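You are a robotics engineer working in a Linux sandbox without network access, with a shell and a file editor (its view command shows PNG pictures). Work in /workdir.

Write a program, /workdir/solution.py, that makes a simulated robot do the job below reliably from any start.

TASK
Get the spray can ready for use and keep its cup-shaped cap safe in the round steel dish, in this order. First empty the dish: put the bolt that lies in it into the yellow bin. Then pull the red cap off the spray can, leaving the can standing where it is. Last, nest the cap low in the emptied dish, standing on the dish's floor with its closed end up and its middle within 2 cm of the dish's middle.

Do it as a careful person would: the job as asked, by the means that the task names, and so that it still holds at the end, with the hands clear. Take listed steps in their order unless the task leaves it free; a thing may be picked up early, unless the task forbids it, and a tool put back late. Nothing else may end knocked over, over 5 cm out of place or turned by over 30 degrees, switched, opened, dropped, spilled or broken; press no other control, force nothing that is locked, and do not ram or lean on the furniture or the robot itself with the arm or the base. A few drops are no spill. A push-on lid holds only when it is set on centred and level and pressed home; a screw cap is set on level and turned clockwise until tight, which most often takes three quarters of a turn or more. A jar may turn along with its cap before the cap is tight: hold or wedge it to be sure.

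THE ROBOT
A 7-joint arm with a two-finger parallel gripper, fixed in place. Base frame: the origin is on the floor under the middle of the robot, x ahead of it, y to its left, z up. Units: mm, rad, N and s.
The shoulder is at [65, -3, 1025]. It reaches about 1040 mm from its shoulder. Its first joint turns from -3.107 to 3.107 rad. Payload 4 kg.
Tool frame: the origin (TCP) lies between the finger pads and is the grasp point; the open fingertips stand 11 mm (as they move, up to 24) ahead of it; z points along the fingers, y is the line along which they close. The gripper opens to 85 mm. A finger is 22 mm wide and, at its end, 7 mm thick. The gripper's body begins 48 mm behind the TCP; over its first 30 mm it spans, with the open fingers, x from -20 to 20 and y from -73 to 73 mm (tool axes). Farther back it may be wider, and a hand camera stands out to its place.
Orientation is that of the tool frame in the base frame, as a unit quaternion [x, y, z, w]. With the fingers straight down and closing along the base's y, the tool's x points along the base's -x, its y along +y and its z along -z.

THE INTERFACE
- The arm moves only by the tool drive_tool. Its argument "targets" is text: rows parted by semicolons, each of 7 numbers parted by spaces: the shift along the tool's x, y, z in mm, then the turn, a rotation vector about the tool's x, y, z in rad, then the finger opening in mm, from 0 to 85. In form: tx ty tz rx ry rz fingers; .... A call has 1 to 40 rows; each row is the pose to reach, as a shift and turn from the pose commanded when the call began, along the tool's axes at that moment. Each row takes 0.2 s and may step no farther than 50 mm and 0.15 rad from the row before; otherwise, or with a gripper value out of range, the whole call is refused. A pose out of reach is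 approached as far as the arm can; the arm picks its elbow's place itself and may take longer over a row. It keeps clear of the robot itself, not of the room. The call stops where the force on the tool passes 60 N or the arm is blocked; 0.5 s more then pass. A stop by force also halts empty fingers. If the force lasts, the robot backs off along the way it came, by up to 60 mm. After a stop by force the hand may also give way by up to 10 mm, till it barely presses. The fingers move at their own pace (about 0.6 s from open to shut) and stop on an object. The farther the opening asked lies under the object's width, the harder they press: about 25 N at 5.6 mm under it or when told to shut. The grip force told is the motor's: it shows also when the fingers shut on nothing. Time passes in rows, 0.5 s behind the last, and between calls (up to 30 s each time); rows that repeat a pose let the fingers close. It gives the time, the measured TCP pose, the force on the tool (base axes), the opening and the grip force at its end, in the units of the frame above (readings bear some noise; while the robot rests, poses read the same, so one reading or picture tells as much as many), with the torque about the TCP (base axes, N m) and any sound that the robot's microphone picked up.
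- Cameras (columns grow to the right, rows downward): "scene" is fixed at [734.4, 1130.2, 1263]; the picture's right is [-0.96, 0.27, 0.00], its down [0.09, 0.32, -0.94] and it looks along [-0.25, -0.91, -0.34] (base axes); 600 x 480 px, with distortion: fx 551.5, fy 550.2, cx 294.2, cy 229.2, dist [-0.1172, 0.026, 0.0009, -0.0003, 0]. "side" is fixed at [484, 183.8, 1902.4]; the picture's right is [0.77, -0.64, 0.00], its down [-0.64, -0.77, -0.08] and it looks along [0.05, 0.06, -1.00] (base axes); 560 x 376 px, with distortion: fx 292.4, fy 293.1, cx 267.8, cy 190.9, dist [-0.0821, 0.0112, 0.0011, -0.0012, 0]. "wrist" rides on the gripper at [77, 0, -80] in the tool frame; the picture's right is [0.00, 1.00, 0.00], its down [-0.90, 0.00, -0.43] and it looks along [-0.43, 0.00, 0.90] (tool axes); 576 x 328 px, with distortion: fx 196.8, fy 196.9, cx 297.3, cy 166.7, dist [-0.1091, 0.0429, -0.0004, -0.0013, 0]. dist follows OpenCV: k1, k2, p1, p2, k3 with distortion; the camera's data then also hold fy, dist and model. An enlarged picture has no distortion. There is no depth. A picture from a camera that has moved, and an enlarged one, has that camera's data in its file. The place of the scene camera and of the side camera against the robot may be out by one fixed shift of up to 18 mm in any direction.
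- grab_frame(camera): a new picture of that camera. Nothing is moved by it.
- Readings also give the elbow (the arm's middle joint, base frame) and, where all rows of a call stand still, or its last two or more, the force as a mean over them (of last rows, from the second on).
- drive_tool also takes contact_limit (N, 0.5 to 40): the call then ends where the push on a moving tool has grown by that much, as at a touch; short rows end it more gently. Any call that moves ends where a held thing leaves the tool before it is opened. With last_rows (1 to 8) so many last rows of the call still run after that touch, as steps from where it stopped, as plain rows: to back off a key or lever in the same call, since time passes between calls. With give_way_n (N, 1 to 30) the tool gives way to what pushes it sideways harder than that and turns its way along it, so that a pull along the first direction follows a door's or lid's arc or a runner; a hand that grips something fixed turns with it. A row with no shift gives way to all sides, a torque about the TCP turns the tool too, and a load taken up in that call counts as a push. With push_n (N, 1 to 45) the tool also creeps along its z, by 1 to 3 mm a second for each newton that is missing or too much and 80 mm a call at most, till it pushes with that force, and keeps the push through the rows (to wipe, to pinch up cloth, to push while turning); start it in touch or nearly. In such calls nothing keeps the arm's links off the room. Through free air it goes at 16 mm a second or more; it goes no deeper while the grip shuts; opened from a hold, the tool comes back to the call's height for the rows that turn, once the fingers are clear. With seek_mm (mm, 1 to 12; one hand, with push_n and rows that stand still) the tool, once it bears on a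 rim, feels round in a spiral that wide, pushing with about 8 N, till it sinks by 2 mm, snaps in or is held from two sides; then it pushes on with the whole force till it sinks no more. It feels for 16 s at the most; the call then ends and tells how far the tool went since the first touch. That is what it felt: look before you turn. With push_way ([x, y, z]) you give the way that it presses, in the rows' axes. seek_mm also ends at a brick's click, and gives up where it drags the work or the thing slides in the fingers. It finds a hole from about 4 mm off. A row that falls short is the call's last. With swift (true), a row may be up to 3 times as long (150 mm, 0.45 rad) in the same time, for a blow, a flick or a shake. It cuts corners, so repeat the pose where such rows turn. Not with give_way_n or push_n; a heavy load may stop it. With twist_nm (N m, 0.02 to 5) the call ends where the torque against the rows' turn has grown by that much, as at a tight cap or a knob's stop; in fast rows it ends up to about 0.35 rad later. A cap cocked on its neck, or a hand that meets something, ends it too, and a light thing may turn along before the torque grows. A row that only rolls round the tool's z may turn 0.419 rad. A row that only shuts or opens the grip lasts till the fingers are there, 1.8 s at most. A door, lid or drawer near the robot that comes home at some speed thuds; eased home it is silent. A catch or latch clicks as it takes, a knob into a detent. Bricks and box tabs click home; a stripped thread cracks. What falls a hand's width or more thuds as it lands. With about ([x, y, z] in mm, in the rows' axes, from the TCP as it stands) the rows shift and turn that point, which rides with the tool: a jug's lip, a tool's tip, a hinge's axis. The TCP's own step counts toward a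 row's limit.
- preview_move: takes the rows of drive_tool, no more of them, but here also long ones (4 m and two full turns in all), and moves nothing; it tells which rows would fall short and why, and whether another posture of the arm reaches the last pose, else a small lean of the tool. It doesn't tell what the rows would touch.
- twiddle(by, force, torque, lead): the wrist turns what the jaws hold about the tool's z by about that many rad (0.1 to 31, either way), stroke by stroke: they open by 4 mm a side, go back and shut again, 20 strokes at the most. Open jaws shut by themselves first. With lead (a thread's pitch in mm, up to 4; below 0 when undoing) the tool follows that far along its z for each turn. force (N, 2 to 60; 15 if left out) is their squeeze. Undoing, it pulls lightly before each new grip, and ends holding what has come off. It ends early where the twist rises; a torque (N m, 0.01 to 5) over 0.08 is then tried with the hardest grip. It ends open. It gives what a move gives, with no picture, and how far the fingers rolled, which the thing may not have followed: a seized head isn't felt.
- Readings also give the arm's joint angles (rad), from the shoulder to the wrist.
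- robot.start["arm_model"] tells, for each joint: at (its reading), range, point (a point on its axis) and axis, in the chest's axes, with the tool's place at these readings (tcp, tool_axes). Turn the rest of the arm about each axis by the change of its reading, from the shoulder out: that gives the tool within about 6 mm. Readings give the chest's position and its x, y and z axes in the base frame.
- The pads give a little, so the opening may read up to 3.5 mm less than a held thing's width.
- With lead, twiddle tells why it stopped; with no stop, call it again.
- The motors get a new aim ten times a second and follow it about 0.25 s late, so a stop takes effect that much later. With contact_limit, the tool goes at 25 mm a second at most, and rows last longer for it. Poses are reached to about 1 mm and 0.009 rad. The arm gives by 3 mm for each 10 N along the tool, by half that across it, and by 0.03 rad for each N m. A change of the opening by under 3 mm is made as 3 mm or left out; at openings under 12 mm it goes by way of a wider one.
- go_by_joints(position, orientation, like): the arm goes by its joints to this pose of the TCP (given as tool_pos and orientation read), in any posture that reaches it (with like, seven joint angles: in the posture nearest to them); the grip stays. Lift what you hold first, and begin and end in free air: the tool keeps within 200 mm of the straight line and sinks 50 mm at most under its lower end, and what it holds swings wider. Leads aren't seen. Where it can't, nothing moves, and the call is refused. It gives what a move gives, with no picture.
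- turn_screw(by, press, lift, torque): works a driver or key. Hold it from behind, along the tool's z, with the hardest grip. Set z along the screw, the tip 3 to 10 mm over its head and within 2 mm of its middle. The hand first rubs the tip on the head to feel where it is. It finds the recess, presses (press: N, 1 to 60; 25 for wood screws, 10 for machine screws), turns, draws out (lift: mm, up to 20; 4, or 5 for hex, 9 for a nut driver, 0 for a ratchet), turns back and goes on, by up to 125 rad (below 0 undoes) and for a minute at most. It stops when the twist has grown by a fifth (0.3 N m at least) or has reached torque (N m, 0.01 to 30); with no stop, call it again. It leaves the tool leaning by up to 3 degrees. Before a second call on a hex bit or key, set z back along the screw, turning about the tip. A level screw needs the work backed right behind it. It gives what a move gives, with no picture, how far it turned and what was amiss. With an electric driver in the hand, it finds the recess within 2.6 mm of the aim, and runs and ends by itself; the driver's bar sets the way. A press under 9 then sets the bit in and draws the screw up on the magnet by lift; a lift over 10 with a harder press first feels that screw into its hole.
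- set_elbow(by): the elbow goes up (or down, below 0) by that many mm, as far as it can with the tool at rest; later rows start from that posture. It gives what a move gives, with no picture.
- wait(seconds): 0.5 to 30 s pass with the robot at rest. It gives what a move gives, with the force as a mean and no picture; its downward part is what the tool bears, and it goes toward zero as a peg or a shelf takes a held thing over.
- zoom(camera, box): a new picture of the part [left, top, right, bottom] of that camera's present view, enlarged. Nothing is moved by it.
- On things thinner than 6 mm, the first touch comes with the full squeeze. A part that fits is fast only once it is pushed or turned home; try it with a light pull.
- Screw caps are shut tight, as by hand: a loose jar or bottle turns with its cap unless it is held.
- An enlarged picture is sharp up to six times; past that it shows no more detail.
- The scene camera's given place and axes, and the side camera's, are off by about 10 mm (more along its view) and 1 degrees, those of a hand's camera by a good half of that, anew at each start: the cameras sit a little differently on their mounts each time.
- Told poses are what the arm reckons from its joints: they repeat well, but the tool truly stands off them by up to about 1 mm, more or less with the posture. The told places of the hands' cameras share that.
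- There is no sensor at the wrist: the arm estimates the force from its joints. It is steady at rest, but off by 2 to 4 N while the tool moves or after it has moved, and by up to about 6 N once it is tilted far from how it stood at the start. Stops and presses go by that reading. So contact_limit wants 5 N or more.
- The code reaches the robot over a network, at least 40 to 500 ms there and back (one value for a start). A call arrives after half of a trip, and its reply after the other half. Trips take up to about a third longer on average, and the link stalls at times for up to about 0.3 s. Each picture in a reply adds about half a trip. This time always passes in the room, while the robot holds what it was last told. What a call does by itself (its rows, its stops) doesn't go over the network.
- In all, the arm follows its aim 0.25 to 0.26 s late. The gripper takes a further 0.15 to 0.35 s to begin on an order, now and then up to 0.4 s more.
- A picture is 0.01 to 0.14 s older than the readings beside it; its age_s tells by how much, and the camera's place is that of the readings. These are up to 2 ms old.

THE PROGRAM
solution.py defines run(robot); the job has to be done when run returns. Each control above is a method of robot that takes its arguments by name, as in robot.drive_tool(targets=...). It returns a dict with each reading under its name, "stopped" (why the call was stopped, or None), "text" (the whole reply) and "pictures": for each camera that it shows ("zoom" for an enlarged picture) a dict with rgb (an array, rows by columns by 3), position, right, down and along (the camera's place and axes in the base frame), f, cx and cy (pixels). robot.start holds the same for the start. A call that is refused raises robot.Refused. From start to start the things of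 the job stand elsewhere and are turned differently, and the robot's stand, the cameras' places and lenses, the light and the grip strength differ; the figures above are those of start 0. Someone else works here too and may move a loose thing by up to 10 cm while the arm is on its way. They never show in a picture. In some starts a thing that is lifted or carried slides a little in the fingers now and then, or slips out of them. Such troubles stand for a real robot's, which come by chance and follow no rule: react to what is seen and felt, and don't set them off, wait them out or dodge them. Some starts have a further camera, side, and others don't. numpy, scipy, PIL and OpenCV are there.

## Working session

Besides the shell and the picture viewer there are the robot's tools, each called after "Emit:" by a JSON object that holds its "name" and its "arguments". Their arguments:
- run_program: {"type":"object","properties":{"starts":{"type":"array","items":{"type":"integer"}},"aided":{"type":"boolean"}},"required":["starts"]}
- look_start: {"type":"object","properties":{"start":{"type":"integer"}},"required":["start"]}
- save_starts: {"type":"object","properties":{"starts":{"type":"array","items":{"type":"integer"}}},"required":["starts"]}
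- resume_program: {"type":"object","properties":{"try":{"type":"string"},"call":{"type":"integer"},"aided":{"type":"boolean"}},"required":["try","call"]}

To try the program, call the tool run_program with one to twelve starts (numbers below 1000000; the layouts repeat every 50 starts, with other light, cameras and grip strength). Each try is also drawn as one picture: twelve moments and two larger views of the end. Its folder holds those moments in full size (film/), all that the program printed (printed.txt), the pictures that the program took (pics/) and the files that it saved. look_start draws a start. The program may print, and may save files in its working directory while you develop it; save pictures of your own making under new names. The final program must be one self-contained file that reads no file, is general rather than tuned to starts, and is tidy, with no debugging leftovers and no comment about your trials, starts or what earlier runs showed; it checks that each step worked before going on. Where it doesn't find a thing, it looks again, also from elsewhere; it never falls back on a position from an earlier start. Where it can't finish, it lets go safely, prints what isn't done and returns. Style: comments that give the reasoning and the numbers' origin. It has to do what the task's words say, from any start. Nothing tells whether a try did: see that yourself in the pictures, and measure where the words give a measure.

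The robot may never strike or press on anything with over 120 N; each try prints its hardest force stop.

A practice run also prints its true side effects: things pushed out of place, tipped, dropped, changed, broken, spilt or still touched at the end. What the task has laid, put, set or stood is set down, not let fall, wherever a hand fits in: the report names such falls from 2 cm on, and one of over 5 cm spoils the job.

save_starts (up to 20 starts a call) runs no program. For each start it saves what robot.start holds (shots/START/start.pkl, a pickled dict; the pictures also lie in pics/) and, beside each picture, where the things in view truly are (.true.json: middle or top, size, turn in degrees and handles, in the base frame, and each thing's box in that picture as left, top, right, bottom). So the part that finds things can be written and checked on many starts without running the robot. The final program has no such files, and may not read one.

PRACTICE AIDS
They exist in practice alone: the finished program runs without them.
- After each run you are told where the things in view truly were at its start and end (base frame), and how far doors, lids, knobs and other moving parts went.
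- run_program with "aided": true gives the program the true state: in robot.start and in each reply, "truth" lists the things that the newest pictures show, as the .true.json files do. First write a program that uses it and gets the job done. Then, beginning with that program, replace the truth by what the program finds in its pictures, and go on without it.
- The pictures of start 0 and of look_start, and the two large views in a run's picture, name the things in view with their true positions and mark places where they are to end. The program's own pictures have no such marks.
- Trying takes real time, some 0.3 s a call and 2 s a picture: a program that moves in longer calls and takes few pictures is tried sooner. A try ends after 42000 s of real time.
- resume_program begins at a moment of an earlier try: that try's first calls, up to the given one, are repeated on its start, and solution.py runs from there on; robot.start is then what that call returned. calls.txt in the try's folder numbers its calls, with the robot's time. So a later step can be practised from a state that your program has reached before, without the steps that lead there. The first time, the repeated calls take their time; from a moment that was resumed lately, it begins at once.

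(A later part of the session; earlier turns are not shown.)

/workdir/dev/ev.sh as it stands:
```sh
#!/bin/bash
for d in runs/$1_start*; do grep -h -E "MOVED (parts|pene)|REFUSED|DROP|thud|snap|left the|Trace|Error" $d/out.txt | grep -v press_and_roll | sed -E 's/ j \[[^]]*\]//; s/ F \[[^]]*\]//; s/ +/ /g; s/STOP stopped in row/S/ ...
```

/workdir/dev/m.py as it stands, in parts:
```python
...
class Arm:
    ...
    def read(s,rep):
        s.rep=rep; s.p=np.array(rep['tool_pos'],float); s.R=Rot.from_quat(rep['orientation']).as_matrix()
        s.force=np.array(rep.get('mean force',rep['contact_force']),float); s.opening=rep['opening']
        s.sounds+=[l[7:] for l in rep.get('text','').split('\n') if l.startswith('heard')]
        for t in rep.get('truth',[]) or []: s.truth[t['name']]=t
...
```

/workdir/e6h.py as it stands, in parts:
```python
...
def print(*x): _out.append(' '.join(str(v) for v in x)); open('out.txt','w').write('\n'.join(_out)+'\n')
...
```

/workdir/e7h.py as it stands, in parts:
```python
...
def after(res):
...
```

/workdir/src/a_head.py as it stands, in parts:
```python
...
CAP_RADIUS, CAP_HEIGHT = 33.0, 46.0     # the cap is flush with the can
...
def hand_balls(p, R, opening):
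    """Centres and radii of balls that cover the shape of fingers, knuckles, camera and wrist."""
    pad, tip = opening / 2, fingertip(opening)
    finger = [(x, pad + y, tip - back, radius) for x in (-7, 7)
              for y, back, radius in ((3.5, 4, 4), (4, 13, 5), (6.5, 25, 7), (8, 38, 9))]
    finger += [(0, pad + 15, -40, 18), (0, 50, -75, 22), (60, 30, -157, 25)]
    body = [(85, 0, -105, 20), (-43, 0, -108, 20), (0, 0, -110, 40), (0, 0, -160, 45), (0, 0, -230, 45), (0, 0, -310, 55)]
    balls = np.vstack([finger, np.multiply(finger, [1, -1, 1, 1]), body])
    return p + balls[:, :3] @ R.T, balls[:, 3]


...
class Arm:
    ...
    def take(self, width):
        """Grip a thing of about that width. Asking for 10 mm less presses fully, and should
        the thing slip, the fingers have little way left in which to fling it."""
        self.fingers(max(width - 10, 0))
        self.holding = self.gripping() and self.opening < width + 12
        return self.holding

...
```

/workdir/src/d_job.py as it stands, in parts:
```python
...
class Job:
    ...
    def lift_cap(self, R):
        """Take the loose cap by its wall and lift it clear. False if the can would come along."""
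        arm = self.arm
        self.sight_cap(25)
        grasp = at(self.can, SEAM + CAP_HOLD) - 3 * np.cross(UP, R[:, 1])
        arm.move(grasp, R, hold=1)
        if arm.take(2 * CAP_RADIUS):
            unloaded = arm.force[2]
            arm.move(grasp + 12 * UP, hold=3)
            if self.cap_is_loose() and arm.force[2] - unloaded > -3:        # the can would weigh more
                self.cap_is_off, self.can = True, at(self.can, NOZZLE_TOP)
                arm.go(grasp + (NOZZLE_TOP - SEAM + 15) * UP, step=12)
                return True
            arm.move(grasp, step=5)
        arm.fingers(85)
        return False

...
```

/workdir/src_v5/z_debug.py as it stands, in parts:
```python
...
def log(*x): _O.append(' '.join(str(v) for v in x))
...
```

Emit:
{"name": "run_program", "arguments": {"starts": [135,136,137,138,139,150,151,152,153,154,155,156], "aided": true}}

```text
start 135: the program ran to its end; ended at 123 s after 71 calls; force stops 0; side effects: none; picture: runs/072_start135/film.png
truly, at the start (base frame, mm): bolt middle [485.0, 200.0, 803.0], turned -90.0 degrees; parts bin middle [476.0, -111.0, 842.0], turned -109.0 degrees; penetrating oil can middle [443.0, 389.0, 861.0], turned -88.0 degrees; lid middle [443.0, 389.0, 933.0], turned -88.0 degrees; parts dish top [485.0, 200.0, 794.0], turned -90.0 degrees; steel parts dish middle [485.0, 200.0, 801.0], turned -90.0 degrees
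truly, at the end (base frame, mm): bolt middle [423.0, -105.0, 791.0], turned -13.0 degrees; parts bin middle [475.0, -111.0, 843.0], turned -109.0 degrees; penetrating oil can middle [443.0, 387.0, 861.0], turned -90.0 degrees; lid middle [485.0, 206.0, 817.0], turned -43.0 degrees; parts dish top [485.0, 200.0, 794.0], turned -90.0 degrees; steel parts dish middle [485.0, 200.0, 801.0], turned -90.0 degrees
Done: the bolt lies in the bin, the can stands open, and the cap is nested in the dish.

start 136: the program ran to its end; ended at 142 s after 89 calls; force stops 0; side effects: none; picture: runs/072_start136/film.png
truly, at the start (base frame, mm): bolt middle [535.0, 250.0, 803.0], turned -90.0 degrees; parts bin middle [496.0, -3.0, 842.0], turned 106.0 degrees; penetrating oil can middle [435.0, 679.0, 861.0], turned 50.0 degrees; lid middle [435.0, 679.0, 933.0], turned 50.0 degrees; parts dish top [535.0, 250.0, 794.0], turned -90.0 degrees
truly, at the end (base frame, mm): bolt middle [546.0, -18.0, 790.0], turned -28.0 degrees; parts bin middle [496.0, -3.0, 843.0], turned 106.0 degrees; penetrating oil can middle [434.0, 680.0, 861.0], turned 49.0 degrees; lid middle [538.0, 252.0, 817.0], turned 36.0 degrees; parts dish top [535.0, 250.0, 794.0], turned -90.0 degrees; steel parts dish middle [535.0, 250.0, 801.0], turned -90.0 degrees
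Done: the bolt lies in the bin, the can stands open, and the cap is nested in the dish.

start 137: the program ran to its end; ended at 159 s after 78 calls; force stops 0; side effects: none; picture: runs/072_start137/film.png
truly, at the start (base frame, mm): bolt middle [485.0, 200.0, 803.0], turned -90.0 degrees; parts bin middle [450.0, -147.0, 842.0], turned -42.0 degrees; penetrating oil can middle [613.0, 605.0, 861.0], turned 133.0 degrees; lid middle [613.0, 605.0, 933.0], turned 133.0 degrees; parts dish top [485.0, 200.0, 794.0], turned -90.0 degrees; steel parts dish middle [485.0, 200.0, 801.0], turned -90.0 degrees
truly, at the end (base frame, mm): bolt middle [436.0, -164.0, 793.0], turned -133.0 degrees; parts bin middle [450.0, -147.0, 843.0], turned -42.0 degrees; penetrating oil can middle [612.0, 608.0, 861.0], turned 133.0 degrees; lid middle [487.0, 203.0, 817.0], turned 173.0 degrees; parts dish top [485.0, 200.0, 794.0], turned -90.0 degrees; steel parts dish middle [485.0, 200.0, 801.0], turned -90.0 degrees
Done: the bolt lies in the bin, the can stands open, and the cap is nested in the dish.

start 138: the program ran to its end; ended at 169 s after 96 calls; force stops 0; side effects: none; picture: runs/072_start138/film.png
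truly, at the start (base frame, mm): bolt middle [485.0, 150.0, 803.0], turned -90.0 degrees; parts bin middle [438.0, -136.0, 842.0], turned 165.0 degrees; penetrating oil can middle [563.0, 462.0, 861.0], turned 39.0 degrees; lid middle [563.0, 462.0, 933.0], turned 39.0 degrees; parts dish top [485.0, 150.0, 794.0], turned -90.0 degrees
truly, at the end (base frame, mm): bolt middle [437.0, -153.0, 790.0], turned 72.0 degrees; parts bin middle [438.0, -136.0, 843.0], turned 165.0 degrees; penetrating oil can middle [566.0, 458.0, 861.0], turned 36.0 degrees; lid middle [482.0, 148.0, 817.0], turned -23.0 degrees; parts dish top [485.0, 150.0, 794.0], turned -90.0 degrees; steel parts dish middle [485.0, 150.0, 801.0], turned -90.0 degrees
Done: the bolt lies in the bin, the can stands open, and the cap is nested in the dish.

start 139: the program ran to its end; ended at 146 s after 79 calls; force stops 0; side effects: none; picture: runs/072_start139/film.png
truly, at the start (base frame, mm): bolt middle [585.0, 200.0, 803.0], turned -90.0 degrees; parts bin middle [572.0, -247.0, 842.0], turned -16.0 degrees; penetrating oil can middle [504.0, 558.0, 861.0], turned 68.0 degrees; lid middle [504.0, 558.0, 933.0], turned 68.0 degrees; parts dish top [585.0, 200.0, 794.0], turned -90.0 degrees
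truly, at the end (base frame, mm): bolt middle [567.0, -267.0, 793.0], turned -107.0 degrees; parts bin middle [572.0, -247.0, 843.0], turned -16.0 degrees; penetrating oil can middle [505.0, 559.0, 861.0], turned 69.0 degrees; lid middle [592.0, 204.0, 817.0], turned 68.0 degrees; parts dish top [585.0, 200.0, 794.0], turned -90.0 degrees; steel parts dish middle [585.0, 200.0, 801.0], turned -90.0 degrees
Done: the bolt lies in the bin, the can stands open, and the cap is nested in the dish.

start 150: the program ran to its end; ended at 128 s after 79 calls; force stops 0; side effects: none; picture: runs/072_start150/film.png
truly, at the start (base frame, mm): bolt middle [585.0, 250.0, 803.0], turned -90.0 degrees; parts bin middle [567.0, 26.0, 842.0], turned 124.0 degrees; penetrating oil can middle [620.0, 684.0, 861.0], turned -120.0 degrees; lid middle [620.0, 684.0, 933.0], turned -120.0 degrees; parts dish top [585.0, 250.0, 794.0], turned -90.0 degrees; steel parts dish middle [585.0, 250.0, 801.0], turned -90.0 degrees
truly, at the end (base frame, mm): bolt middle [548.0, 16.0, 793.0], turned -147.0 degrees; parts bin middle [567.0, 26.0, 843.0], turned 124.0 degrees; penetrating oil can middle [620.0, 683.0, 861.0], turned -123.0 degrees; lid middle [587.0, 252.0, 817.0], turned -120.0 degrees; parts dish top [585.0, 250.0, 794.0], turned -90.0 degrees; steel parts dish middle [585.0, 250.0, 801.0], turned -90.0 degrees
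Done: the bolt lies in the bin, the can stands open, and the cap is nested in the dish.

start 151: the program ran to its end; ended at 133 s after 78 calls; force stops 0; side effects: none; picture: runs/072_start151/film.png
truly, at the start (base frame, mm): bolt middle [535.0, 150.0, 803.0], turned -90.0 degrees; parts bin middle [462.0, -274.0, 842.0], turned 1.0 degrees; penetrating oil can middle [466.0, 323.0, 861.0], turned 41.0 degrees; lid middle [466.0, 323.0, 933.0], turned 41.0 degrees; parts dish top [535.0, 150.0, 794.0], turned -90.0 degrees; steel parts dish middle [535.0, 150.0, 801.0], turned -90.0 degrees
truly, at the end (base frame, mm): bolt middle [462.0, -291.0, 793.0], turned -90.0 degrees; parts bin middle [462.0, -274.0, 843.0], turned 1.0 degrees; penetrating oil can middle [466.0, 324.0, 861.0], turned 40.0 degrees; lid middle [538.0, 152.0, 817.0], turned 13.0 degrees; parts dish top [535.0, 150.0, 794.0], turned -90.0 degrees; steel parts dish middle [535.0, 150.0, 801.0], turned -90.0 degrees
Done: the bolt lies in the bin, the can stands open, and the cap is nested in the dish.

start 152: the program ran to its end; ended at 131 s after 79 calls; force stops 0; side effects: none; picture: runs/072_start152/film.png
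truly, at the start (base frame, mm): bolt middle [585.0, 200.0, 803.0], turned -90.0 degrees; parts bin middle [621.0, -24.0, 842.0], turned -179.0 degrees; penetrating oil can middle [604.0, 631.0, 861.0], turned -163.0 degrees; lid middle [604.0, 631.0, 933.0], turned -163.0 degrees; parts dish top [585.0, 200.0, 794.0], turned -90.0 degrees
truly, at the end (base frame, mm): bolt middle [622.0, -45.0, 793.0], turned -89.0 degrees; parts bin middle [621.0, -24.0, 843.0], turned -179.0 degrees; penetrating oil can middle [604.0, 631.0, 861.0], turned -163.0 degrees; lid middle [595.0, 197.0, 817.0], turned 152.0 degrees; parts dish top [585.0, 200.0, 794.0], turned -90.0 degrees; steel parts dish middle [585.0, 200.0, 801.0], turned -90.0 degrees
Done: the bolt lies in the bin, the can stands open, and the cap is nested in the dish.

start 153: the program ran to its end; ended at 203 s after 94 calls; force stops 0; side effects: none; picture: runs/072_start153/film.png
truly, at the start (base frame, mm): bolt middle [535.0, 150.0, 803.0], turned -90.0 degrees; parts bin middle [500.0, -91.0, 842.0], turned 98.0 degrees; penetrating oil can middle [511.0, 511.0, 861.0], turned 131.0 degrees; lid middle [511.0, 511.0, 933.0], turned 131.0 degrees; parts dish top [535.0, 150.0, 794.0], turned -90.0 degrees; steel parts dish middle [535.0, 150.0, 801.0], turned -90.0 degrees
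truly, at the end (base frame, mm): bolt middle [478.0, -93.0, 793.0], turned 6.0 degrees; parts bin middle [500.0, -91.0, 843.0], turned 98.0 degrees; penetrating oil can middle [513.0, 510.0, 861.0], turned 127.0 degrees; lid middle [538.0, 147.0, 817.0], turned 73.0 degrees; parts dish top [535.0, 150.0, 794.0], turned -90.0 degrees; steel parts dish middle [535.0, 150.0, 801.0], turned -90.0 degrees
Done: the bolt lies in the bin, the can stands open, and the cap is nested in the dish.

start 154: the program ran to its end; ended at 141 s after 78 calls; force stops 0; side effects: none; picture: runs/072_start154/film.png
truly, at the start (base frame, mm): bolt middle [585.0, 200.0, 803.0], turned -90.0 degrees; parts bin middle [567.0, -165.0, 842.0], turned 30.0 degrees; penetrating oil can middle [613.0, 336.0, 861.0], turned 2.0 degrees; lid middle [613.0, 336.0, 933.0], turned 2.0 degrees; parts dish top [585.0, 200.0, 794.0], turned -90.0 degrees
truly, at the end (base frame, mm): bolt middle [552.0, -151.0, 793.0], turned -61.0 degrees; parts bin middle [567.0, -165.0, 843.0], turned 30.0 degrees; penetrating oil can middle [617.0, 331.0, 861.0], turned -2.0 degrees; lid middle [587.0, 202.0, 817.0], turned 2.0 degrees; parts dish top [585.0, 200.0, 794.0], turned -90.0 degrees; steel parts dish middle [585.0, 200.0, 801.0], turned -90.0 degrees
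Done: the bolt lies in the bin, the can stands open, and the cap is nested in the dish.

start 155: the program ran to its end; ended at 142 s after 80 calls; force stops 0; side effects: none; picture: runs/072_start155/film.png
truly, at the start (base frame, mm): bolt middle [485.0, 200.0, 803.0], turned -90.0 degrees; parts bin middle [450.0, -66.0, 842.0], turned -141.0 degrees; penetrating oil can middle [426.0, 566.0, 861.0], turned -36.0 degrees; lid middle [426.0, 566.0, 933.0], turned -36.0 degrees; parts dish top [485.0, 200.0, 794.0], turned -90.0 degrees; steel parts dish middle [485.0, 200.0, 801.0], turned -90.0 degrees
truly, at the end (base frame, mm): bolt middle [465.0, -84.0, 793.0], turned -52.0 degrees; parts bin middle [450.0, -66.0, 843.0], turned -141.0 degrees; penetrating oil can middle [426.0, 566.0, 861.0], turned -36.0 degrees; lid middle [489.0, 201.0, 817.0], turned -98.0 degrees; parts dish top [485.0, 200.0, 794.0], turned -90.0 degrees; steel parts dish middle [485.0, 200.0, 801.0], turned -90.0 degrees
Done: the bolt lies in the bin, the can stands open, and the cap is nested in the dish.

start 156: the program ran to its end; ended at 217 s after 129 calls; force stops 0; side effects: none; picture: runs/072_start156/film.png
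truly, at the start (base frame, mm): bolt middle [585.0, 200.0, 803.0], turned -90.0 degrees; parts bin middle [556.0, -214.0, 842.0], turned -13.0 degrees; penetrating oil can middle [670.0, 552.0, 861.0], turned 108.0 degrees; lid middle [670.0, 552.0, 933.0], turned 108.0 degrees; parts dish top [585.0, 200.0, 794.0], turned -90.0 degrees
truly, at the end (base frame, mm): bolt middle [551.0, -236.0, 793.0], turned -104.0 degrees; parts bin middle [556.0, -214.0, 843.0], turned -13.0 degrees; penetrating oil can middle [681.0, 555.0, 861.0], turned 88.0 degrees; lid middle [584.0, 198.0, 817.0], turned 94.0 degrees; parts dish top [585.0, 200.0, 794.0], turned -90.0 degrees; steel parts dish middle [585.0, 200.0, 801.0], turned -90.0 degrees
Done: the bolt lies in the bin, the can stands open, and the cap is nested in the dish.
```

```bash
cd /workdir && dev/ev.sh 072 | grep -v REFUSED; grep -v "MOVED" runs/072_start156/out.txt | sed -E 's/ j \[[^]]*\]//; s/ +/ /g; s/STOP stopped in row/S/; s/\[ /[/g; s/\/uncap//' | cut -c1-135 | grep -E "pry|shift|lift_cap|uncap|fingers" | tail -n +3 | head -64; python - <<'E'
import pickle
L=pickle.load(open('runs/072_start156/log.pkl','rb'))
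print([(e['n'],e['truth']['penetrating oil can']['yaw']) for e in L if 'cap' in e['tag']])
E
```

```text
135: 23 47s lay_bolt_in_bin/empty_dish [ 459.6 -103.2 950.5] o 0.0 21.8 b [418, -127, 798]/126 heard: thud S 5: the held thing left the tool; the
136: 40 73s touch_down/lay_bolt_in_bin [477.8 -8.3 879.4] o 0.0 24.1 b [540, -28, 793]/164 S 1: the held thing left the tool; the commande
138: 22 42s carry/lay_bolt_in_bin [456.2 -28.4 949.3] o 0.0 17.2 b [461, 33, 787]/165 heard: thud S 7: the held thing left the tool; the commande
155: 47 92s shift/pry [416.3 557.5 922.6] o 66.2 29.4 l [426, 566, 933]/0 c [426, 566, 861]/0 S 2: the held thing left the tool; the commande
155: 49 95s shift/pry [416.8 557. 923. ] o 66.2 30.2 l [426, 566, 933]/0 c [426, 566, 861]/0 S 3: the held thing left the tool; the commande
41 82s pry [661.4 543.7 922.2] F [-1. 0. 1.1] o 85.2 0.1 l [670, 552, 933]/0 c [670, 552, 861]/0 
42 zoom sight_cap/pry
43 84s pry [661.3 543.8 922.2] F [-1.1 0. 1.1] o 85.2 0.2 l [670, 552, 933]/0 c [670, 552, 861]/0 
44 85s shift/pry [660.1 543.5 922.4] F [-0.1 0. -0.8] o 85.2 0.0 l [670, 552, 933]/0 c [670, 552, 861]/0 
45 87s pry [660.3 543.4 922.3] F [-0.3 -0.9 -1. ] o 66.8 21.1 l [670, 553, 933]/0 c [670, 553, 861]/0 
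46 89s shift/pry [660.7 543.3 922.3] F [-1.9 -2.7 3.6] o 66.8 21.1 l [670, 553, 933]/0 c [670, 553, 861]/0 
47 90s shift/pry [661.2 543.8 922.4] F [-0.9 -2.5 6.5] o 66.4 20.8 l [671, 553, 933]/1 c [670, 553, 861]/1 
48 92s shift/pry [660.3 544.7 923.8] F [-0.3 -2.1 5.3] o 66.8 21.3 l [671, 554, 936]/6 c [669, 556, 861]/0 heard: pop 
49 94s shift/pry [660.9 543.3 925.9] F [-0.6 -0.2 -1.2] o 66.8 19.6 l [671, 553, 938]/1 c [669, 556, 861]/0 
50 96s pry [660.8 543.2 925.7] F [-0.6 -0.3 -1.1] o 74.8 0.1 l [661, 537, 932]/29 c [669, 556, 861]/0 
51 97s pry [660.6 543.4 925.7] F [-0.7 -0.2 -1. ] o 85.2 0.0 l [661, 537, 932]/29 c [669, 556, 861]/0 
52 zoom sight_cap/lift_cap
53 99s lift_cap [655.9 532.5 937.7] F [-0.4 0.2 -0.2] o 85.2 0.0 l [661, 537, 932]/29 c [669, 556, 861]/0 
54 101s fingers/take [655.7 533.9 941.4] F [-0.6 0.9 2.4] o 64.8 35.4 l [661, 540, 938]/20 c [671, 555, 861]/0 
55 103s lift_cap [655.8 532.2 949.9] F [-0.1 0.6 -1. ] o 64.8 35.2 l [662, 537, 946]/20 c [671, 555, 861]/0 
56 104s lift_cap [655.9 534.3 941.7] F [-0.4 1.2 3.9] o 64.8 35.7 l [662, 540, 938]/20 c [671, 555, 861]/0 
57 107s fingers/lift_cap [655.9 534.3 941.7] F [0. -0.3 -0.2] o 84.8 0.0 l [661, 537, 933]/29 c [671, 555, 861]/0 
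58 108s uncap/keep_cap [616.2 496.5 996.4] F [1.6 1.2 -1.5] o 84.8 0.2 l [661, 537, 933]/29 c [671, 555, 861]/0 
65 zoom sight_cap/lift_cap
66 117s lift_cap [655.5 531.6 937.6] F [1.3 -0.6 1.4] o 84.8 0.0 l [661, 537, 933]/29 c [671, 555, 861]/0 
67 119s fingers/take [654.2 534.2 943.5] F [0.6 0. 4. ] o 66.8 34.8 l [666, 542, 934]/20 c [676, 555, 861]/0 
68 120s lift_cap [655.5 531.3 949.7] F [-0.2 1.6 -1.1] o 66.8 35.4 l [667, 539, 940]/20 c [676, 555, 861]/0 
69 122s lift_cap [655.2 532.5 945.7] F [-2.6 -0.9 6.8] o 66.8 35.1 l [667, 540, 936]/20 c [676, 555, 861]/0 
70 124s fingers/lift_cap [654.9 532.7 945.5] F [-0.1 1.2 -0.3] o 85.2 0.1 l [666, 541, 933]/23 c [676, 555, 861]/0 
71 126s uncap/keep_cap [609.1 505. 997.9] F [-1.1 0.7 0.1] o 85.2 0.0 l [666, 541, 933]/23 c [676, 555, 861]/0 
78 zoom sight_cap/lift_cap
79 135s lift_cap [661.1 534.5 938.2] F [1.2 -0.9 0.6] o 85.2 0.1 l [666, 541, 933]/23 c [676, 555, 861]/0 
80 137s fingers/take [661.2 536.4 942. ] F [0.6 0.9 1.8] o 64.8 34.8 l [670, 542, 937]/18 c [681, 553, 861]/1 
81 138s lift_cap [661.2 534.7 951.2] F [0.7 0. -0.8] o 64.8 35.9 l [670, 540, 946]/18 c [681, 555, 861]/0 
82 140s lift_cap [661.7 534.3 983.6] F [0.4 -0.2 0.5] o 64.8 34.9 l [670, 539, 979]/18 c [681, 555, 861]/0 
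90 153s fingers/set_in_dish [588.1 198.8 830.9] F [0.2 0.9 0.6] o 80.8 0.0 l [598, 201, 817]/0 c [681, 555, 861]/0 
110 189s fingers/take [598.6 199.7 821. ] F [-0.3 0.6 1.9] o 60.8 14.8 l [598, 200, 817]/0 c [681, 555, 861]/0 
115 197s fingers/set_in_dish [584.4 197.7 821.8] F [2. 0.2 0.8] o 77.2 0.1 l [584, 198, 817]/0 c [681, 555, 861]/0 
[(38, 108.0), (40, 108.0), (42, 108.0), (52, 104.0), (62, 102.0), (64, 102.0), (65, 102.0), (75, 94.0), (77, 94.0), (78, 94.0), (84, 88.0), (95, 88.0), (98, 88.0), (101, 88.0), (104, 88.0), (120, 88.0), (123, 88.0), (126, 88.0), (129, 88.0)]
```

```bash
cd /workdir && cat > dev/rel.py <<'E'
import re,sys,glob,numpy as np
rows=[]
for f in sorted(sum((glob.glob('runs/%s_start*/out.txt'%r) for r in sys.argv[1:]),[])):
    ls=[l for l in open(f) if re.match(r'\d+ \d+s (shift/)?pry',l)]
    P=[]
    for l in ls:
        m=re.search(r'\[ *([-\d.]+) +([-\d.]+) +([-\d.]+) *\] F \[ *([-\d.]+) +([-\d.]+) +([-\d.]+) *\] o ([\d.]+) .* l \[(-?\d+), (-?\d+), (-?\d+)\]/(\d+) c \[(-?\d+), (-?\d+), (-?\d+)\]/(\d+)',l)
        if m: P.append(([float(v) for v in m.groups()],'pop' in l))
    for i,(p,pop) in enumerate(P):
        if 73<p[6]<76 and i>=2 and any(q[1] for q in P[max(0,i-4):i]):
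            b=P[i-1][0]; pp=[q[0] for q in P[max(0,i-4):i] if q[1]][-1]; z0=[q[0] for q in P[:i] if q[0][6]>84][-1][2]
            rows.append((int(p[10]),round(np.hypot(b[7]-b[11],b[8]-b[12]),1),int(b[9]-933),int(p[9]-933),round(pp[2]-z0,1),round(b[2]-z0,1),f[5:17].split('/')[0]))
rows.sort(reverse=True)
print(len(rows),'tilt after, offset before, cap height before, after, tcp rise at pop, at release')
for r in rows[:14]: print(r)
import collections
print(collections.Counter(r[0] for r in rows)); print('offset',sorted(collections.Counter(round(r[1]) for r in rows).items())); print('height',sorted(collections.Counter(r[2] for r in rows).items()))
E
python dev/rel.py 044 047 048 064 065 066 067 068 069 071 072
```

```text
70 tilt after, offset before, cap height before, after, tcp rise at pop, at release
(32, np.float64(2.0), 3, 0, 1.6, 1.6, '068_start111')
(29, np.float64(3.6), 5, -1, 1.4, 3.5, '072_start156')
(5, np.float64(2.2), 4, 1, 1.9, 2.9, '067_start84')
(4, np.float64(2.8), 4, 3, 1.9, 3.7, '067_start86')
(4, np.float64(1.0), 3, 2, 2.0, 2.2, '069_start118')
(3, np.float64(1.0), 3, 3, 2.5, 2.6, '069_start114')
(2, np.float64(1.4), 4, 3, 2.0, 3.4, '064_start55')
(1, np.float64(2.0), 4, 1, 0.7, 2.1, '071_start125')
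(1, np.float64(1.0), 4, 2, -0.7, -0.3, '072_start154')
(0, np.float64(6.1), 4, 1, 1.1, 3.4, '064_start57')
(0, np.float64(4.5), 4, 1, 2.5, 3.1, '068_start107')
(0, np.float64(4.1), 5, 1, 2.1, 3.8, '067_start79')
(0, np.float64(3.2), 5, 1, 1.8, 3.2, '072_start136')
(0, np.float64(3.0), 4, 1, 2.2, 3.1, '064_start61')
Counter({0: 61, 4: 2, 1: 2, 32: 1, 29: 1, 5: 1, 3: 1, 2: 1})
offset [(0, 11), (1, 42), (2, 8), (3, 5), (4, 3), (6, 1)]
height [(1, 2), (2, 25), (3, 23), (4, 15), (5, 5)]
```

```bash
cd /workdir && python - <<'E'
s=open('src/d_job.py').read()
old='''        if arm.take(2 * CAP_RADIUS):
            unloaded = arm.force[2]
'''
new='''        unloaded = arm.force[2]
        if arm.take(2 * CAP_RADIUS):
            unloaded = min(unloaded, arm.force[2])      # shut on a cap that sits askew, the hand presses on the can
'''
assert old in s
open('src/d_job.py','w').write(s.replace(old,new))
s=open('src/a_head.py').read()
old='''    body = [(85, 0, -105, 20), (-43, 0, -108, 20), (0, 0, -110, 40), (0, 0, -160, 45), (0, 0, -230, 45), (0, 0, -310, 55)]
'''
new='''    body = [(85, 0, -105, 20), (-43, 0, -108, 20), (0, 0, -110, 40),
            (0, 0, -160, 45), (0, 0, -230, 45), (0, 0, -310, 55)]
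'''
assert old in s
open('src/a_head.py','w').write(s.replace(old,new))
E
./mk see ""; grep -v "MOVED" runs/068_start111/out.txt | sed -E 's/ j \[[^]]*\]//; s/ +/ /g; s/STOP stopped in row/S/; s/\[ /[/g; s/\/uncap//' | cut -c1-135 | grep -E "pry|shift|lift_cap|uncap|fingers" | tail -n +8 | head -18
```

```text
46 84s shift/pry [536.7 408.1 923. ] F [-0.5 0.1 11.4] o 66.5 19.0 l [548, 414, 933]/0 c [548, 414, 861]/0 
47 85s shift/pry [536.1 408.9 924.6] F [-0.6 -1.8 14.1] o 65.5 21.3 l [550, 414, 936]/7 c [550, 417, 861]/0 heard: pop 
48 87s shift/pry [535.9 408.8 924.6] F [-0.5 0.5 5.2] o 66.0 20.3 l [550, 415, 936]/2 c [550, 417, 861]/1 
49 89s pry [536.2 408.6 925.1] F [-0.7 1.1 5.3] o 74.9 0.0 l [568, 429, 933]/32 c [549, 418, 861]/0 
50 90s pry [536.2 408.6 925.1] F [-0.4 1.2 5.4] o 85.2 0.1 l [568, 429, 933]/32 c [549, 418, 861]/0 
51 zoom sight_cap/lift_cap
52 92s lift_cap [560.7 425. 938.6] F [1.2 -0.8 4.9] o 85.2 0.0 l [568, 429, 933]/32 c [549, 418, 861]/0 
53 94s fingers/take [559.8 424.8 938.9] F [1.3 0. 5.7] o 66.5 35.7 l [568, 429, 933]/31 c [549, 418, 861]/0 
54 96s lift_cap [560.3 425.4 950.4] F [0.8 -0.8 4.3] o 66.5 35.1 l [569, 429, 945]/31 c [549, 418, 861]/0 
55 97s lift_cap [559.8 424.9 983.8] F [1.2 0.6 3.4] o 66.5 35.6 l [568, 429, 978]/31 c [549, 418, 861]/0 
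63 108s fingers/set_in_dish [533.3 248.4 836.7] F [0.4 0.4 4.8] o 82.8 0.1 l [519, 243, 817]/0 c [549, 418, 861]/0 
83 144s fingers/take [518.7 241.6 821.8] F [0.1 0.4 3.9] o 60.0 21.2 l [519, 242, 817]/0 c [549, 418, 861]/0 
88 152s fingers/set_in_dish [533.9 247.1 822.7] F [0.5 0.4 0.5] o 76.3 0.0 l [535, 248, 817]/0 c [549, 418, 861]/0 
```

Emit:
{"name": "run_program", "arguments": {"starts": [156,157,158,159,160,161,162,163,164,165,166,167], "aided": true}}

```text
start 156: the program ran to its end; ended at 168 s after 94 calls; force stops 0; side effects: none; picture: runs/073_start156/film.png
truly, at the start (base frame, mm): bolt middle [585.0, 200.0, 803.0], turned -90.0 degrees; parts bin middle [556.0, -214.0, 842.0], turned -13.0 degrees; penetrating oil can middle [670.0, 552.0, 861.0], turned 108.0 degrees; lid middle [670.0, 552.0, 933.0], turned 108.0 degrees; parts dish top [585.0, 200.0, 794.0], turned -90.0 degrees
truly, at the end (base frame, mm): bolt middle [555.0, -195.0, 793.0], turned -104.0 degrees; parts bin middle [556.0, -214.0, 843.0], turned -13.0 degrees; penetrating oil can middle [672.0, 551.0, 861.0], turned 105.0 degrees; lid middle [588.0, 204.0, 817.0], turned 104.0 degrees; parts dish top [585.0, 200.0, 794.0], turned -90.0 degrees; steel parts dish middle [585.0, 200.0, 801.0], turned -90.0 degrees
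Done: the bolt lies in the bin, the can stands open, and the cap is nested in the dish.

start 157: the program ran to its end; ended at 147 s after 72 calls; force stops 0; side effects: none; picture: runs/073_start157/film.png
truly, at the start (base frame, mm): bolt middle [535.0, 250.0, 803.0], turned -90.0 degrees; parts bin middle [517.0, -150.0, 842.0], turned -121.0 degrees; penetrating oil can middle [483.0, 561.0, 861.0], turned 154.0 degrees; lid middle [483.0, 561.0, 933.0], turned 154.0 degrees; parts dish top [535.0, 250.0, 794.0], turned -90.0 degrees
truly, at the end (base frame, mm): bolt middle [548.0, -132.0, 790.0], turned 144.0 degrees; parts bin middle [515.0, -150.0, 843.0], turned -121.0 degrees; penetrating oil can middle [483.0, 561.0, 861.0], turned 151.0 degrees; lid middle [541.0, 255.0, 817.0], turned 160.0 degrees; parts dish top [535.0, 250.0, 794.0], turned -90.0 degrees; steel parts dish middle [535.0, 250.0, 801.0], turned -90.0 degrees
Done: the bolt lies in the bin, the can stands open, and the cap is nested in the dish.

start 158: the program ran to its end; ended at 237 s after 111 calls; force stops 0; side effects: none; picture: runs/073_start158/film.png
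truly, at the start (base frame, mm): bolt middle [535.0, 150.0, 803.0], turned -90.0 degrees; parts bin middle [490.0, -258.0, 842.0], turned 88.0 degrees; penetrating oil can middle [435.0, 371.0, 861.0], turned 149.0 degrees; lid middle [435.0, 371.0, 933.0], turned 149.0 degrees; parts dish top [535.0, 150.0, 794.0], turned -90.0 degrees
truly, at the end (base frame, mm): bolt middle [471.0, -255.0, 793.0], turned -3.0 degrees; parts bin middle [490.0, -258.0, 843.0], turned 88.0 degrees; penetrating oil can middle [435.0, 372.0, 861.0], turned 149.0 degrees; lid middle [538.0, 147.0, 817.0], turned 166.0 degrees; parts dish top [535.0, 146.0, 794.0], turned -92.0 degrees; steel parts dish middle [535.0, 146.0, 801.0], turned -92.0 degrees
Done: the bolt lies in the bin, the can stands open, and the cap is nested in the dish.

start 159: the program ran to its end; ended at 142 s after 77 calls; force stops 0; side effects: none; picture: runs/073_start159/film.png
truly, at the start (base frame, mm): bolt middle [535.0, 150.0, 803.0], turned -90.0 degrees; parts bin middle [493.0, -266.0, 842.0], turned -17.0 degrees; penetrating oil can middle [483.0, 449.0, 861.0], turned -56.0 degrees; lid middle [483.0, 449.0, 933.0], turned -56.0 degrees; parts dish top [535.0, 150.0, 794.0], turned -90.0 degrees; steel parts dish middle [535.0, 150.0, 801.0], turned -90.0 degrees
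truly, at the end (base frame, mm): bolt middle [484.0, -283.0, 793.0], turned -109.0 degrees; parts bin middle [493.0, -266.0, 843.0], turned -17.0 degrees; penetrating oil can middle [483.0, 450.0, 861.0], turned -56.0 degrees; lid middle [536.0, 153.0, 817.0], turned -42.0 degrees; parts dish top [535.0, 150.0, 794.0], turned -90.0 degrees; steel parts dish middle [535.0, 150.0, 801.0], turned -90.0 degrees
Done: the bolt lies in the bin, the can stands open, and the cap is nested in the dish.

start 160: the program ran to its end; ended at 150 s after 78 calls; force stops 0; side effects: none; picture: runs/073_start160/film.png
truly, at the start (base frame, mm): bolt middle [535.0, 200.0, 803.0], turned -90.0 degrees; parts bin middle [522.0, -173.0, 842.0], turned -145.0 degrees; penetrating oil can middle [529.0, 543.0, 861.0], turned -2.0 degrees; lid middle [529.0, 543.0, 933.0], turned -2.0 degrees; parts dish top [535.0, 200.0, 794.0], turned -90.0 degrees
truly, at the end (base frame, mm): bolt middle [535.0, -193.0, 793.0], turned -56.0 degrees; parts bin middle [522.0, -173.0, 843.0], turned -145.0 degrees; penetrating oil can middle [533.0, 541.0, 861.0], turned -3.0 degrees; lid middle [542.0, 204.0, 817.0], turned -3.0 degrees; parts dish top [535.0, 200.0, 794.0], turned -90.0 degrees; steel parts dish middle [535.0, 200.0, 801.0], turned -90.0 degrees
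Done: the bolt lies in the bin, the can stands open, and the cap is nested in the dish.

start 161: the program ran to its end; ended at 140 s after 80 calls; force stops 0; side effects: none; picture: runs/073_start161/film.png
truly, at the start (base frame, mm): bolt middle [535.0, 250.0, 803.0], turned -90.0 degrees; parts bin middle [573.0, -44.0, 842.0], turned -5.0 degrees; penetrating oil can middle [548.0, 414.0, 861.0], turned 30.0 degrees; lid middle [548.0, 414.0, 933.0], turned 30.0 degrees; parts dish top [535.0, 250.0, 794.0], turned -90.0 degrees
truly, at the end (base frame, mm): bolt middle [569.0, -62.0, 793.0], turned -97.0 degrees; parts bin middle [573.0, -47.0, 843.0], turned -5.0 degrees; penetrating oil can middle [548.0, 417.0, 861.0], turned 27.0 degrees; lid middle [536.0, 257.0, 817.0], turned 34.0 degrees; parts dish top [535.0, 250.0, 794.0], turned -90.0 degrees; steel parts dish middle [535.0, 250.0, 801.0], turned -90.0 degrees
Done: the bolt lies in the bin, the can stands open, and the cap is nested in the dish.

start 162: the program ran to its end; ended at 141 s after 78 calls; force stops 0; side effects: none; picture: runs/073_start162/film.png
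truly, at the start (base frame, mm): bolt middle [485.0, 200.0, 803.0], turned -90.0 degrees; parts bin middle [478.0, -120.0, 842.0], turned 89.0 degrees; penetrating oil can middle [480.0, 498.0, 861.0], turned -9.0 degrees; lid middle [480.0, 498.0, 933.0], turned -9.0 degrees; parts dish top [485.0, 200.0, 794.0], turned -90.0 degrees; steel parts dish middle [485.0, 200.0, 801.0], turned -90.0 degrees
truly, at the end (base frame, mm): bolt middle [461.0, -121.0, 793.0], turned 178.0 degrees; parts bin middle [478.0, -120.0, 843.0], turned 89.0 degrees; penetrating oil can middle [482.0, 505.0, 861.0], turned -20.0 degrees; lid middle [497.0, 195.0, 817.0], turned -62.0 degrees; parts dish top [485.0, 200.0, 794.0], turned -90.0 degrees; steel parts dish middle [485.0, 200.0, 801.0], turned -90.0 degrees
Done: the bolt lies in the bin, the can stands open, and the cap is nested in the dish.

start 163: the program ran to its end; ended at 166 s after 95 calls; force stops 0; side effects: none; picture: runs/073_start163/film.png
truly, at the start (base frame, mm): bolt middle [535.0, 200.0, 803.0], turned -90.0 degrees; parts bin middle [557.0, -228.0, 842.0], turned -162.0 degrees; penetrating oil can middle [626.0, 531.0, 861.0], turned -45.0 degrees; lid middle [626.0, 531.0, 933.0], turned -45.0 degrees; parts dish top [535.0, 200.0, 794.0], turned -90.0 degrees; steel parts dish middle [535.0, 200.0, 801.0], turned -90.0 degrees
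truly, at the end (base frame, mm): bolt middle [551.0, -210.0, 793.0], turned -74.0 degrees; parts bin middle [557.0, -228.0, 843.0], turned -162.0 degrees; penetrating oil can middle [626.0, 530.0, 861.0], turned -45.0 degrees; lid middle [542.0, 202.0, 817.0], turned -46.0 degrees; parts dish top [535.0, 200.0, 794.0], turned -90.0 degrees; steel parts dish middle [535.0, 200.0, 801.0], turned -90.0 degrees
Done: the bolt lies in the bin, the can stands open, and the cap is nested in the dish.

start 164: the program ran to its end; ended at 125 s after 76 calls; force stops 0; side effects: none; picture: runs/073_start164/film.png
truly, at the start (base frame, mm): bolt middle [485.0, 200.0, 803.0], turned -90.0 degrees; parts bin middle [528.0, -57.0, 842.0], turned 9.0 degrees; penetrating oil can middle [441.0, 355.0, 861.0], turned -12.0 degrees; lid middle [441.0, 355.0, 933.0], turned -12.0 degrees; parts dish top [485.0, 200.0, 794.0], turned -90.0 degrees; steel parts dish middle [485.0, 200.0, 801.0], turned -90.0 degrees
truly, at the end (base frame, mm): bolt middle [534.0, -76.0, 793.0], turned -82.0 degrees; parts bin middle [528.0, -57.0, 843.0], turned 9.0 degrees; penetrating oil can middle [446.0, 351.0, 861.0], turned -14.0 degrees; lid middle [481.0, 200.0, 817.0], turned -50.0 degrees; parts dish top [485.0, 200.0, 794.0], turned -90.0 degrees; steel parts dish middle [485.0, 200.0, 801.0], turned -90.0 degrees
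Done: the bolt lies in the bin, the can stands open, and the cap is nested in the dish.

start 165: the program ran to its end; ended at 138 s after 79 calls; force stops 0; side effects: none; picture: runs/073_start165/film.png
truly, at the start (base frame, mm): bolt middle [535.0, 200.0, 803.0], turned -90.0 degrees; parts bin middle [567.0, -282.0, 842.0], turned -5.0 degrees; penetrating oil can middle [508.0, 618.0, 861.0], turned 97.0 degrees; lid middle [508.0, 618.0, 933.0], turned 97.0 degrees; parts dish top [535.0, 200.0, 794.0], turned -90.0 degrees
truly, at the end (base frame, mm): bolt middle [563.0, -305.0, 793.0], turned -96.0 degrees; parts bin middle [567.0, -282.0, 843.0], turned -5.0 degrees; penetrating oil can middle [508.0, 621.0, 861.0], turned 94.0 degrees; lid middle [538.0, 205.0, 817.0], turned 100.0 degrees; parts dish top [535.0, 200.0, 794.0], turned -90.0 degrees; steel parts dish middle [535.0, 200.0, 801.0], turned -90.0 degrees
Done: the bolt lies in the bin, the can stands open, and the cap is nested in the dish.

start 166: the program ran to its end; ended at 146 s after 77 calls; force stops 0; side effects: none; picture: runs/073_start166/film.png
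truly, at the start (base frame, mm): bolt middle [535.0, 200.0, 803.0], turned -90.0 degrees; parts bin middle [516.0, -317.0, 842.0], turned 102.0 degrees; penetrating oil can middle [575.0, 588.0, 861.0], turned 72.0 degrees; lid middle [575.0, 588.0, 933.0], turned 72.0 degrees; parts dish top [535.0, 200.0, 794.0], turned -90.0 degrees; steel parts dish middle [535.0, 200.0, 801.0], turned -90.0 degrees
truly, at the end (base frame, mm): bolt middle [495.0, -319.0, 793.0], turned -170.0 degrees; parts bin middle [516.0, -317.0, 843.0], turned 102.0 degrees; penetrating oil can middle [575.0, 585.0, 861.0], turned 73.0 degrees; lid middle [537.0, 206.0, 817.0], turned 41.0 degrees; parts dish top [535.0, 200.0, 794.0], turned -90.0 degrees; steel parts dish middle [535.0, 200.0, 801.0], turned -90.0 degrees
Done: the bolt lies in the bin, the can stands open, and the cap is nested in the dish.

start 167: the program ran to its end; ended at 133 s after 78 calls; force stops 0; side effects: none; picture: runs/073_start167/film.png
truly, at the start (base frame, mm): bolt middle [485.0, 200.0, 803.0], turned -90.0 degrees; parts bin middle [451.0, -134.0, 842.0], turned 40.0 degrees; penetrating oil can middle [505.0, 426.0, 861.0], turned -76.0 degrees; lid middle [505.0, 426.0, 933.0], turned -76.0 degrees; parts dish top [485.0, 200.0, 794.0], turned -90.0 degrees; steel parts dish middle [485.0, 200.0, 801.0], turned -90.0 degrees
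truly, at the end (base frame, mm): bolt middle [464.0, -153.0, 793.0], turned -50.0 degrees; parts bin middle [451.0, -134.0, 843.0], turned 40.0 degrees; penetrating oil can middle [507.0, 426.0, 861.0], turned -78.0 degrees; lid middle [488.0, 198.0, 817.0], turned -120.0 degrees; parts dish top [485.0, 200.0, 794.0], turned -90.0 degrees; steel parts dish middle [485.0, 200.0, 801.0], turned -90.0 degrees
Done: the bolt lies in the bin, the can stands open, and the cap is nested in the dish.
```

```bash
cd /workdir && cat > dev/fin.py <<'E'
import re,sys,glob,pickle,numpy as np
np.set_printoptions(precision=1,suppress=True,linewidth=200)
A=[];E=[]
for d in sorted(sum((glob.glob('runs/%s_start*'%r) for r in sys.argv[1:]),[])):
    L=pickle.load(open(d+'/log.pkl','rb')); t=open(d+'/out.txt').read()
    nest=[e for e in L if e['tag'].startswith('nest_cap')]
    if not nest: continue
    e=nest[-1]; after=[x for x in L if x['n']>e['n'] and x['tag'].startswith('locate_dish')]
    if not after or 'left the' in t[t.index('lift_cap'):]: continue
    a=after[0]; dish=np.array(a['truth']['parts dish']['top'][:2]); cap=np.array(a['truth']['lid']['centre'][:2])
    side=e['R'][:2,1]; ahead=np.array([-side[1],side[0]]); F=np.array([ahead,side])
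    nxt=[x for x in L if x['n']>e['n']][0]
    A.append([*(F@(cap-dish)),*(F@(nxt['known']['dish'][:2]-dish)),*(F@(e['known']['dish'][:2]-dish))])
    f=re.findall(r'NOTE fallen \[ *([-\d.]+) +([-\d.]+)',t)[-2]; l=L[-1]
    E.append(np.array(f,float)-l['known']['dish'][:2]-(np.array(l['truth']['lid']['centre'][:2])-l['truth']['parts dish']['top'][:2]))
A=np.array(A);E=np.array(E); print(len(A),'cap-dish(ahead,side), close dish err, far dish err\nmean',A.mean(0),'sd',A.std(0),'\nmax',np.abs(A).max(0)); print('check err',E.mean(0),E.std(0),np.linalg.norm(E,axis=1).max())
E
python dev/fin.py 064 067 068 069 071 072 073; dev/ev.sh 073 | grep -v REFUSED
```

```text
81 cap-dish(ahead,side), close dish err, far dish err
mean [ 3.8  0.2  0.4  0.3 -0.8  0.9] sd [4.8 2.5 2.7 1.8 1.7 3. ] 
max [17.5  7.   6.1  6.8  4.2 23.4]
check err [0.4 0.4] [0.7 0.6] 2.1095023109729203
157: 23 51s lay_bolt_in_bin/empty_dish [ 500.7 -140.5 948.4] o 0.0 23.2 b [548, -132, 790]/121 heard: thud S 1: the held thing left the tool; the
158: 22 51s carry/lay_bolt_in_bin [499.5 -73.2 864.6] o 0.0 16.8 b [568, -44, 791]/59 S 7: the held thing left the tool; the commande
158: 39 87s carry/lay_bolt_in_bin [ 526.4 -134.3 914.8] o 0.0 16.5 b [431, -60, 789]/0 S 4: the held thing left the tool; the commande
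161: 50 91s shift/pry [537.3 405.7 923. ] o 66.0 37.6 l [551, 411, 935]/5 c [549, 414, 861]/1 heard: pop S 5: the held thing left the tool; the c
```

```bash
cd /workdir && ./mk see final && cp solution.py sol_074.py && grep -n -E "note\(|truth|TRUTH|open\(|pickle|import " solution.py; wc solution.py
```

```text
9:import itertools
10:from collections import namedtuple
11:from contextlib import suppress
13:import cv2
14:import numpy as np
15:from scipy import ndimage, optimize
16:from scipy.spatial.transform import Rotation
 1286  8772 65881 solution.py
```

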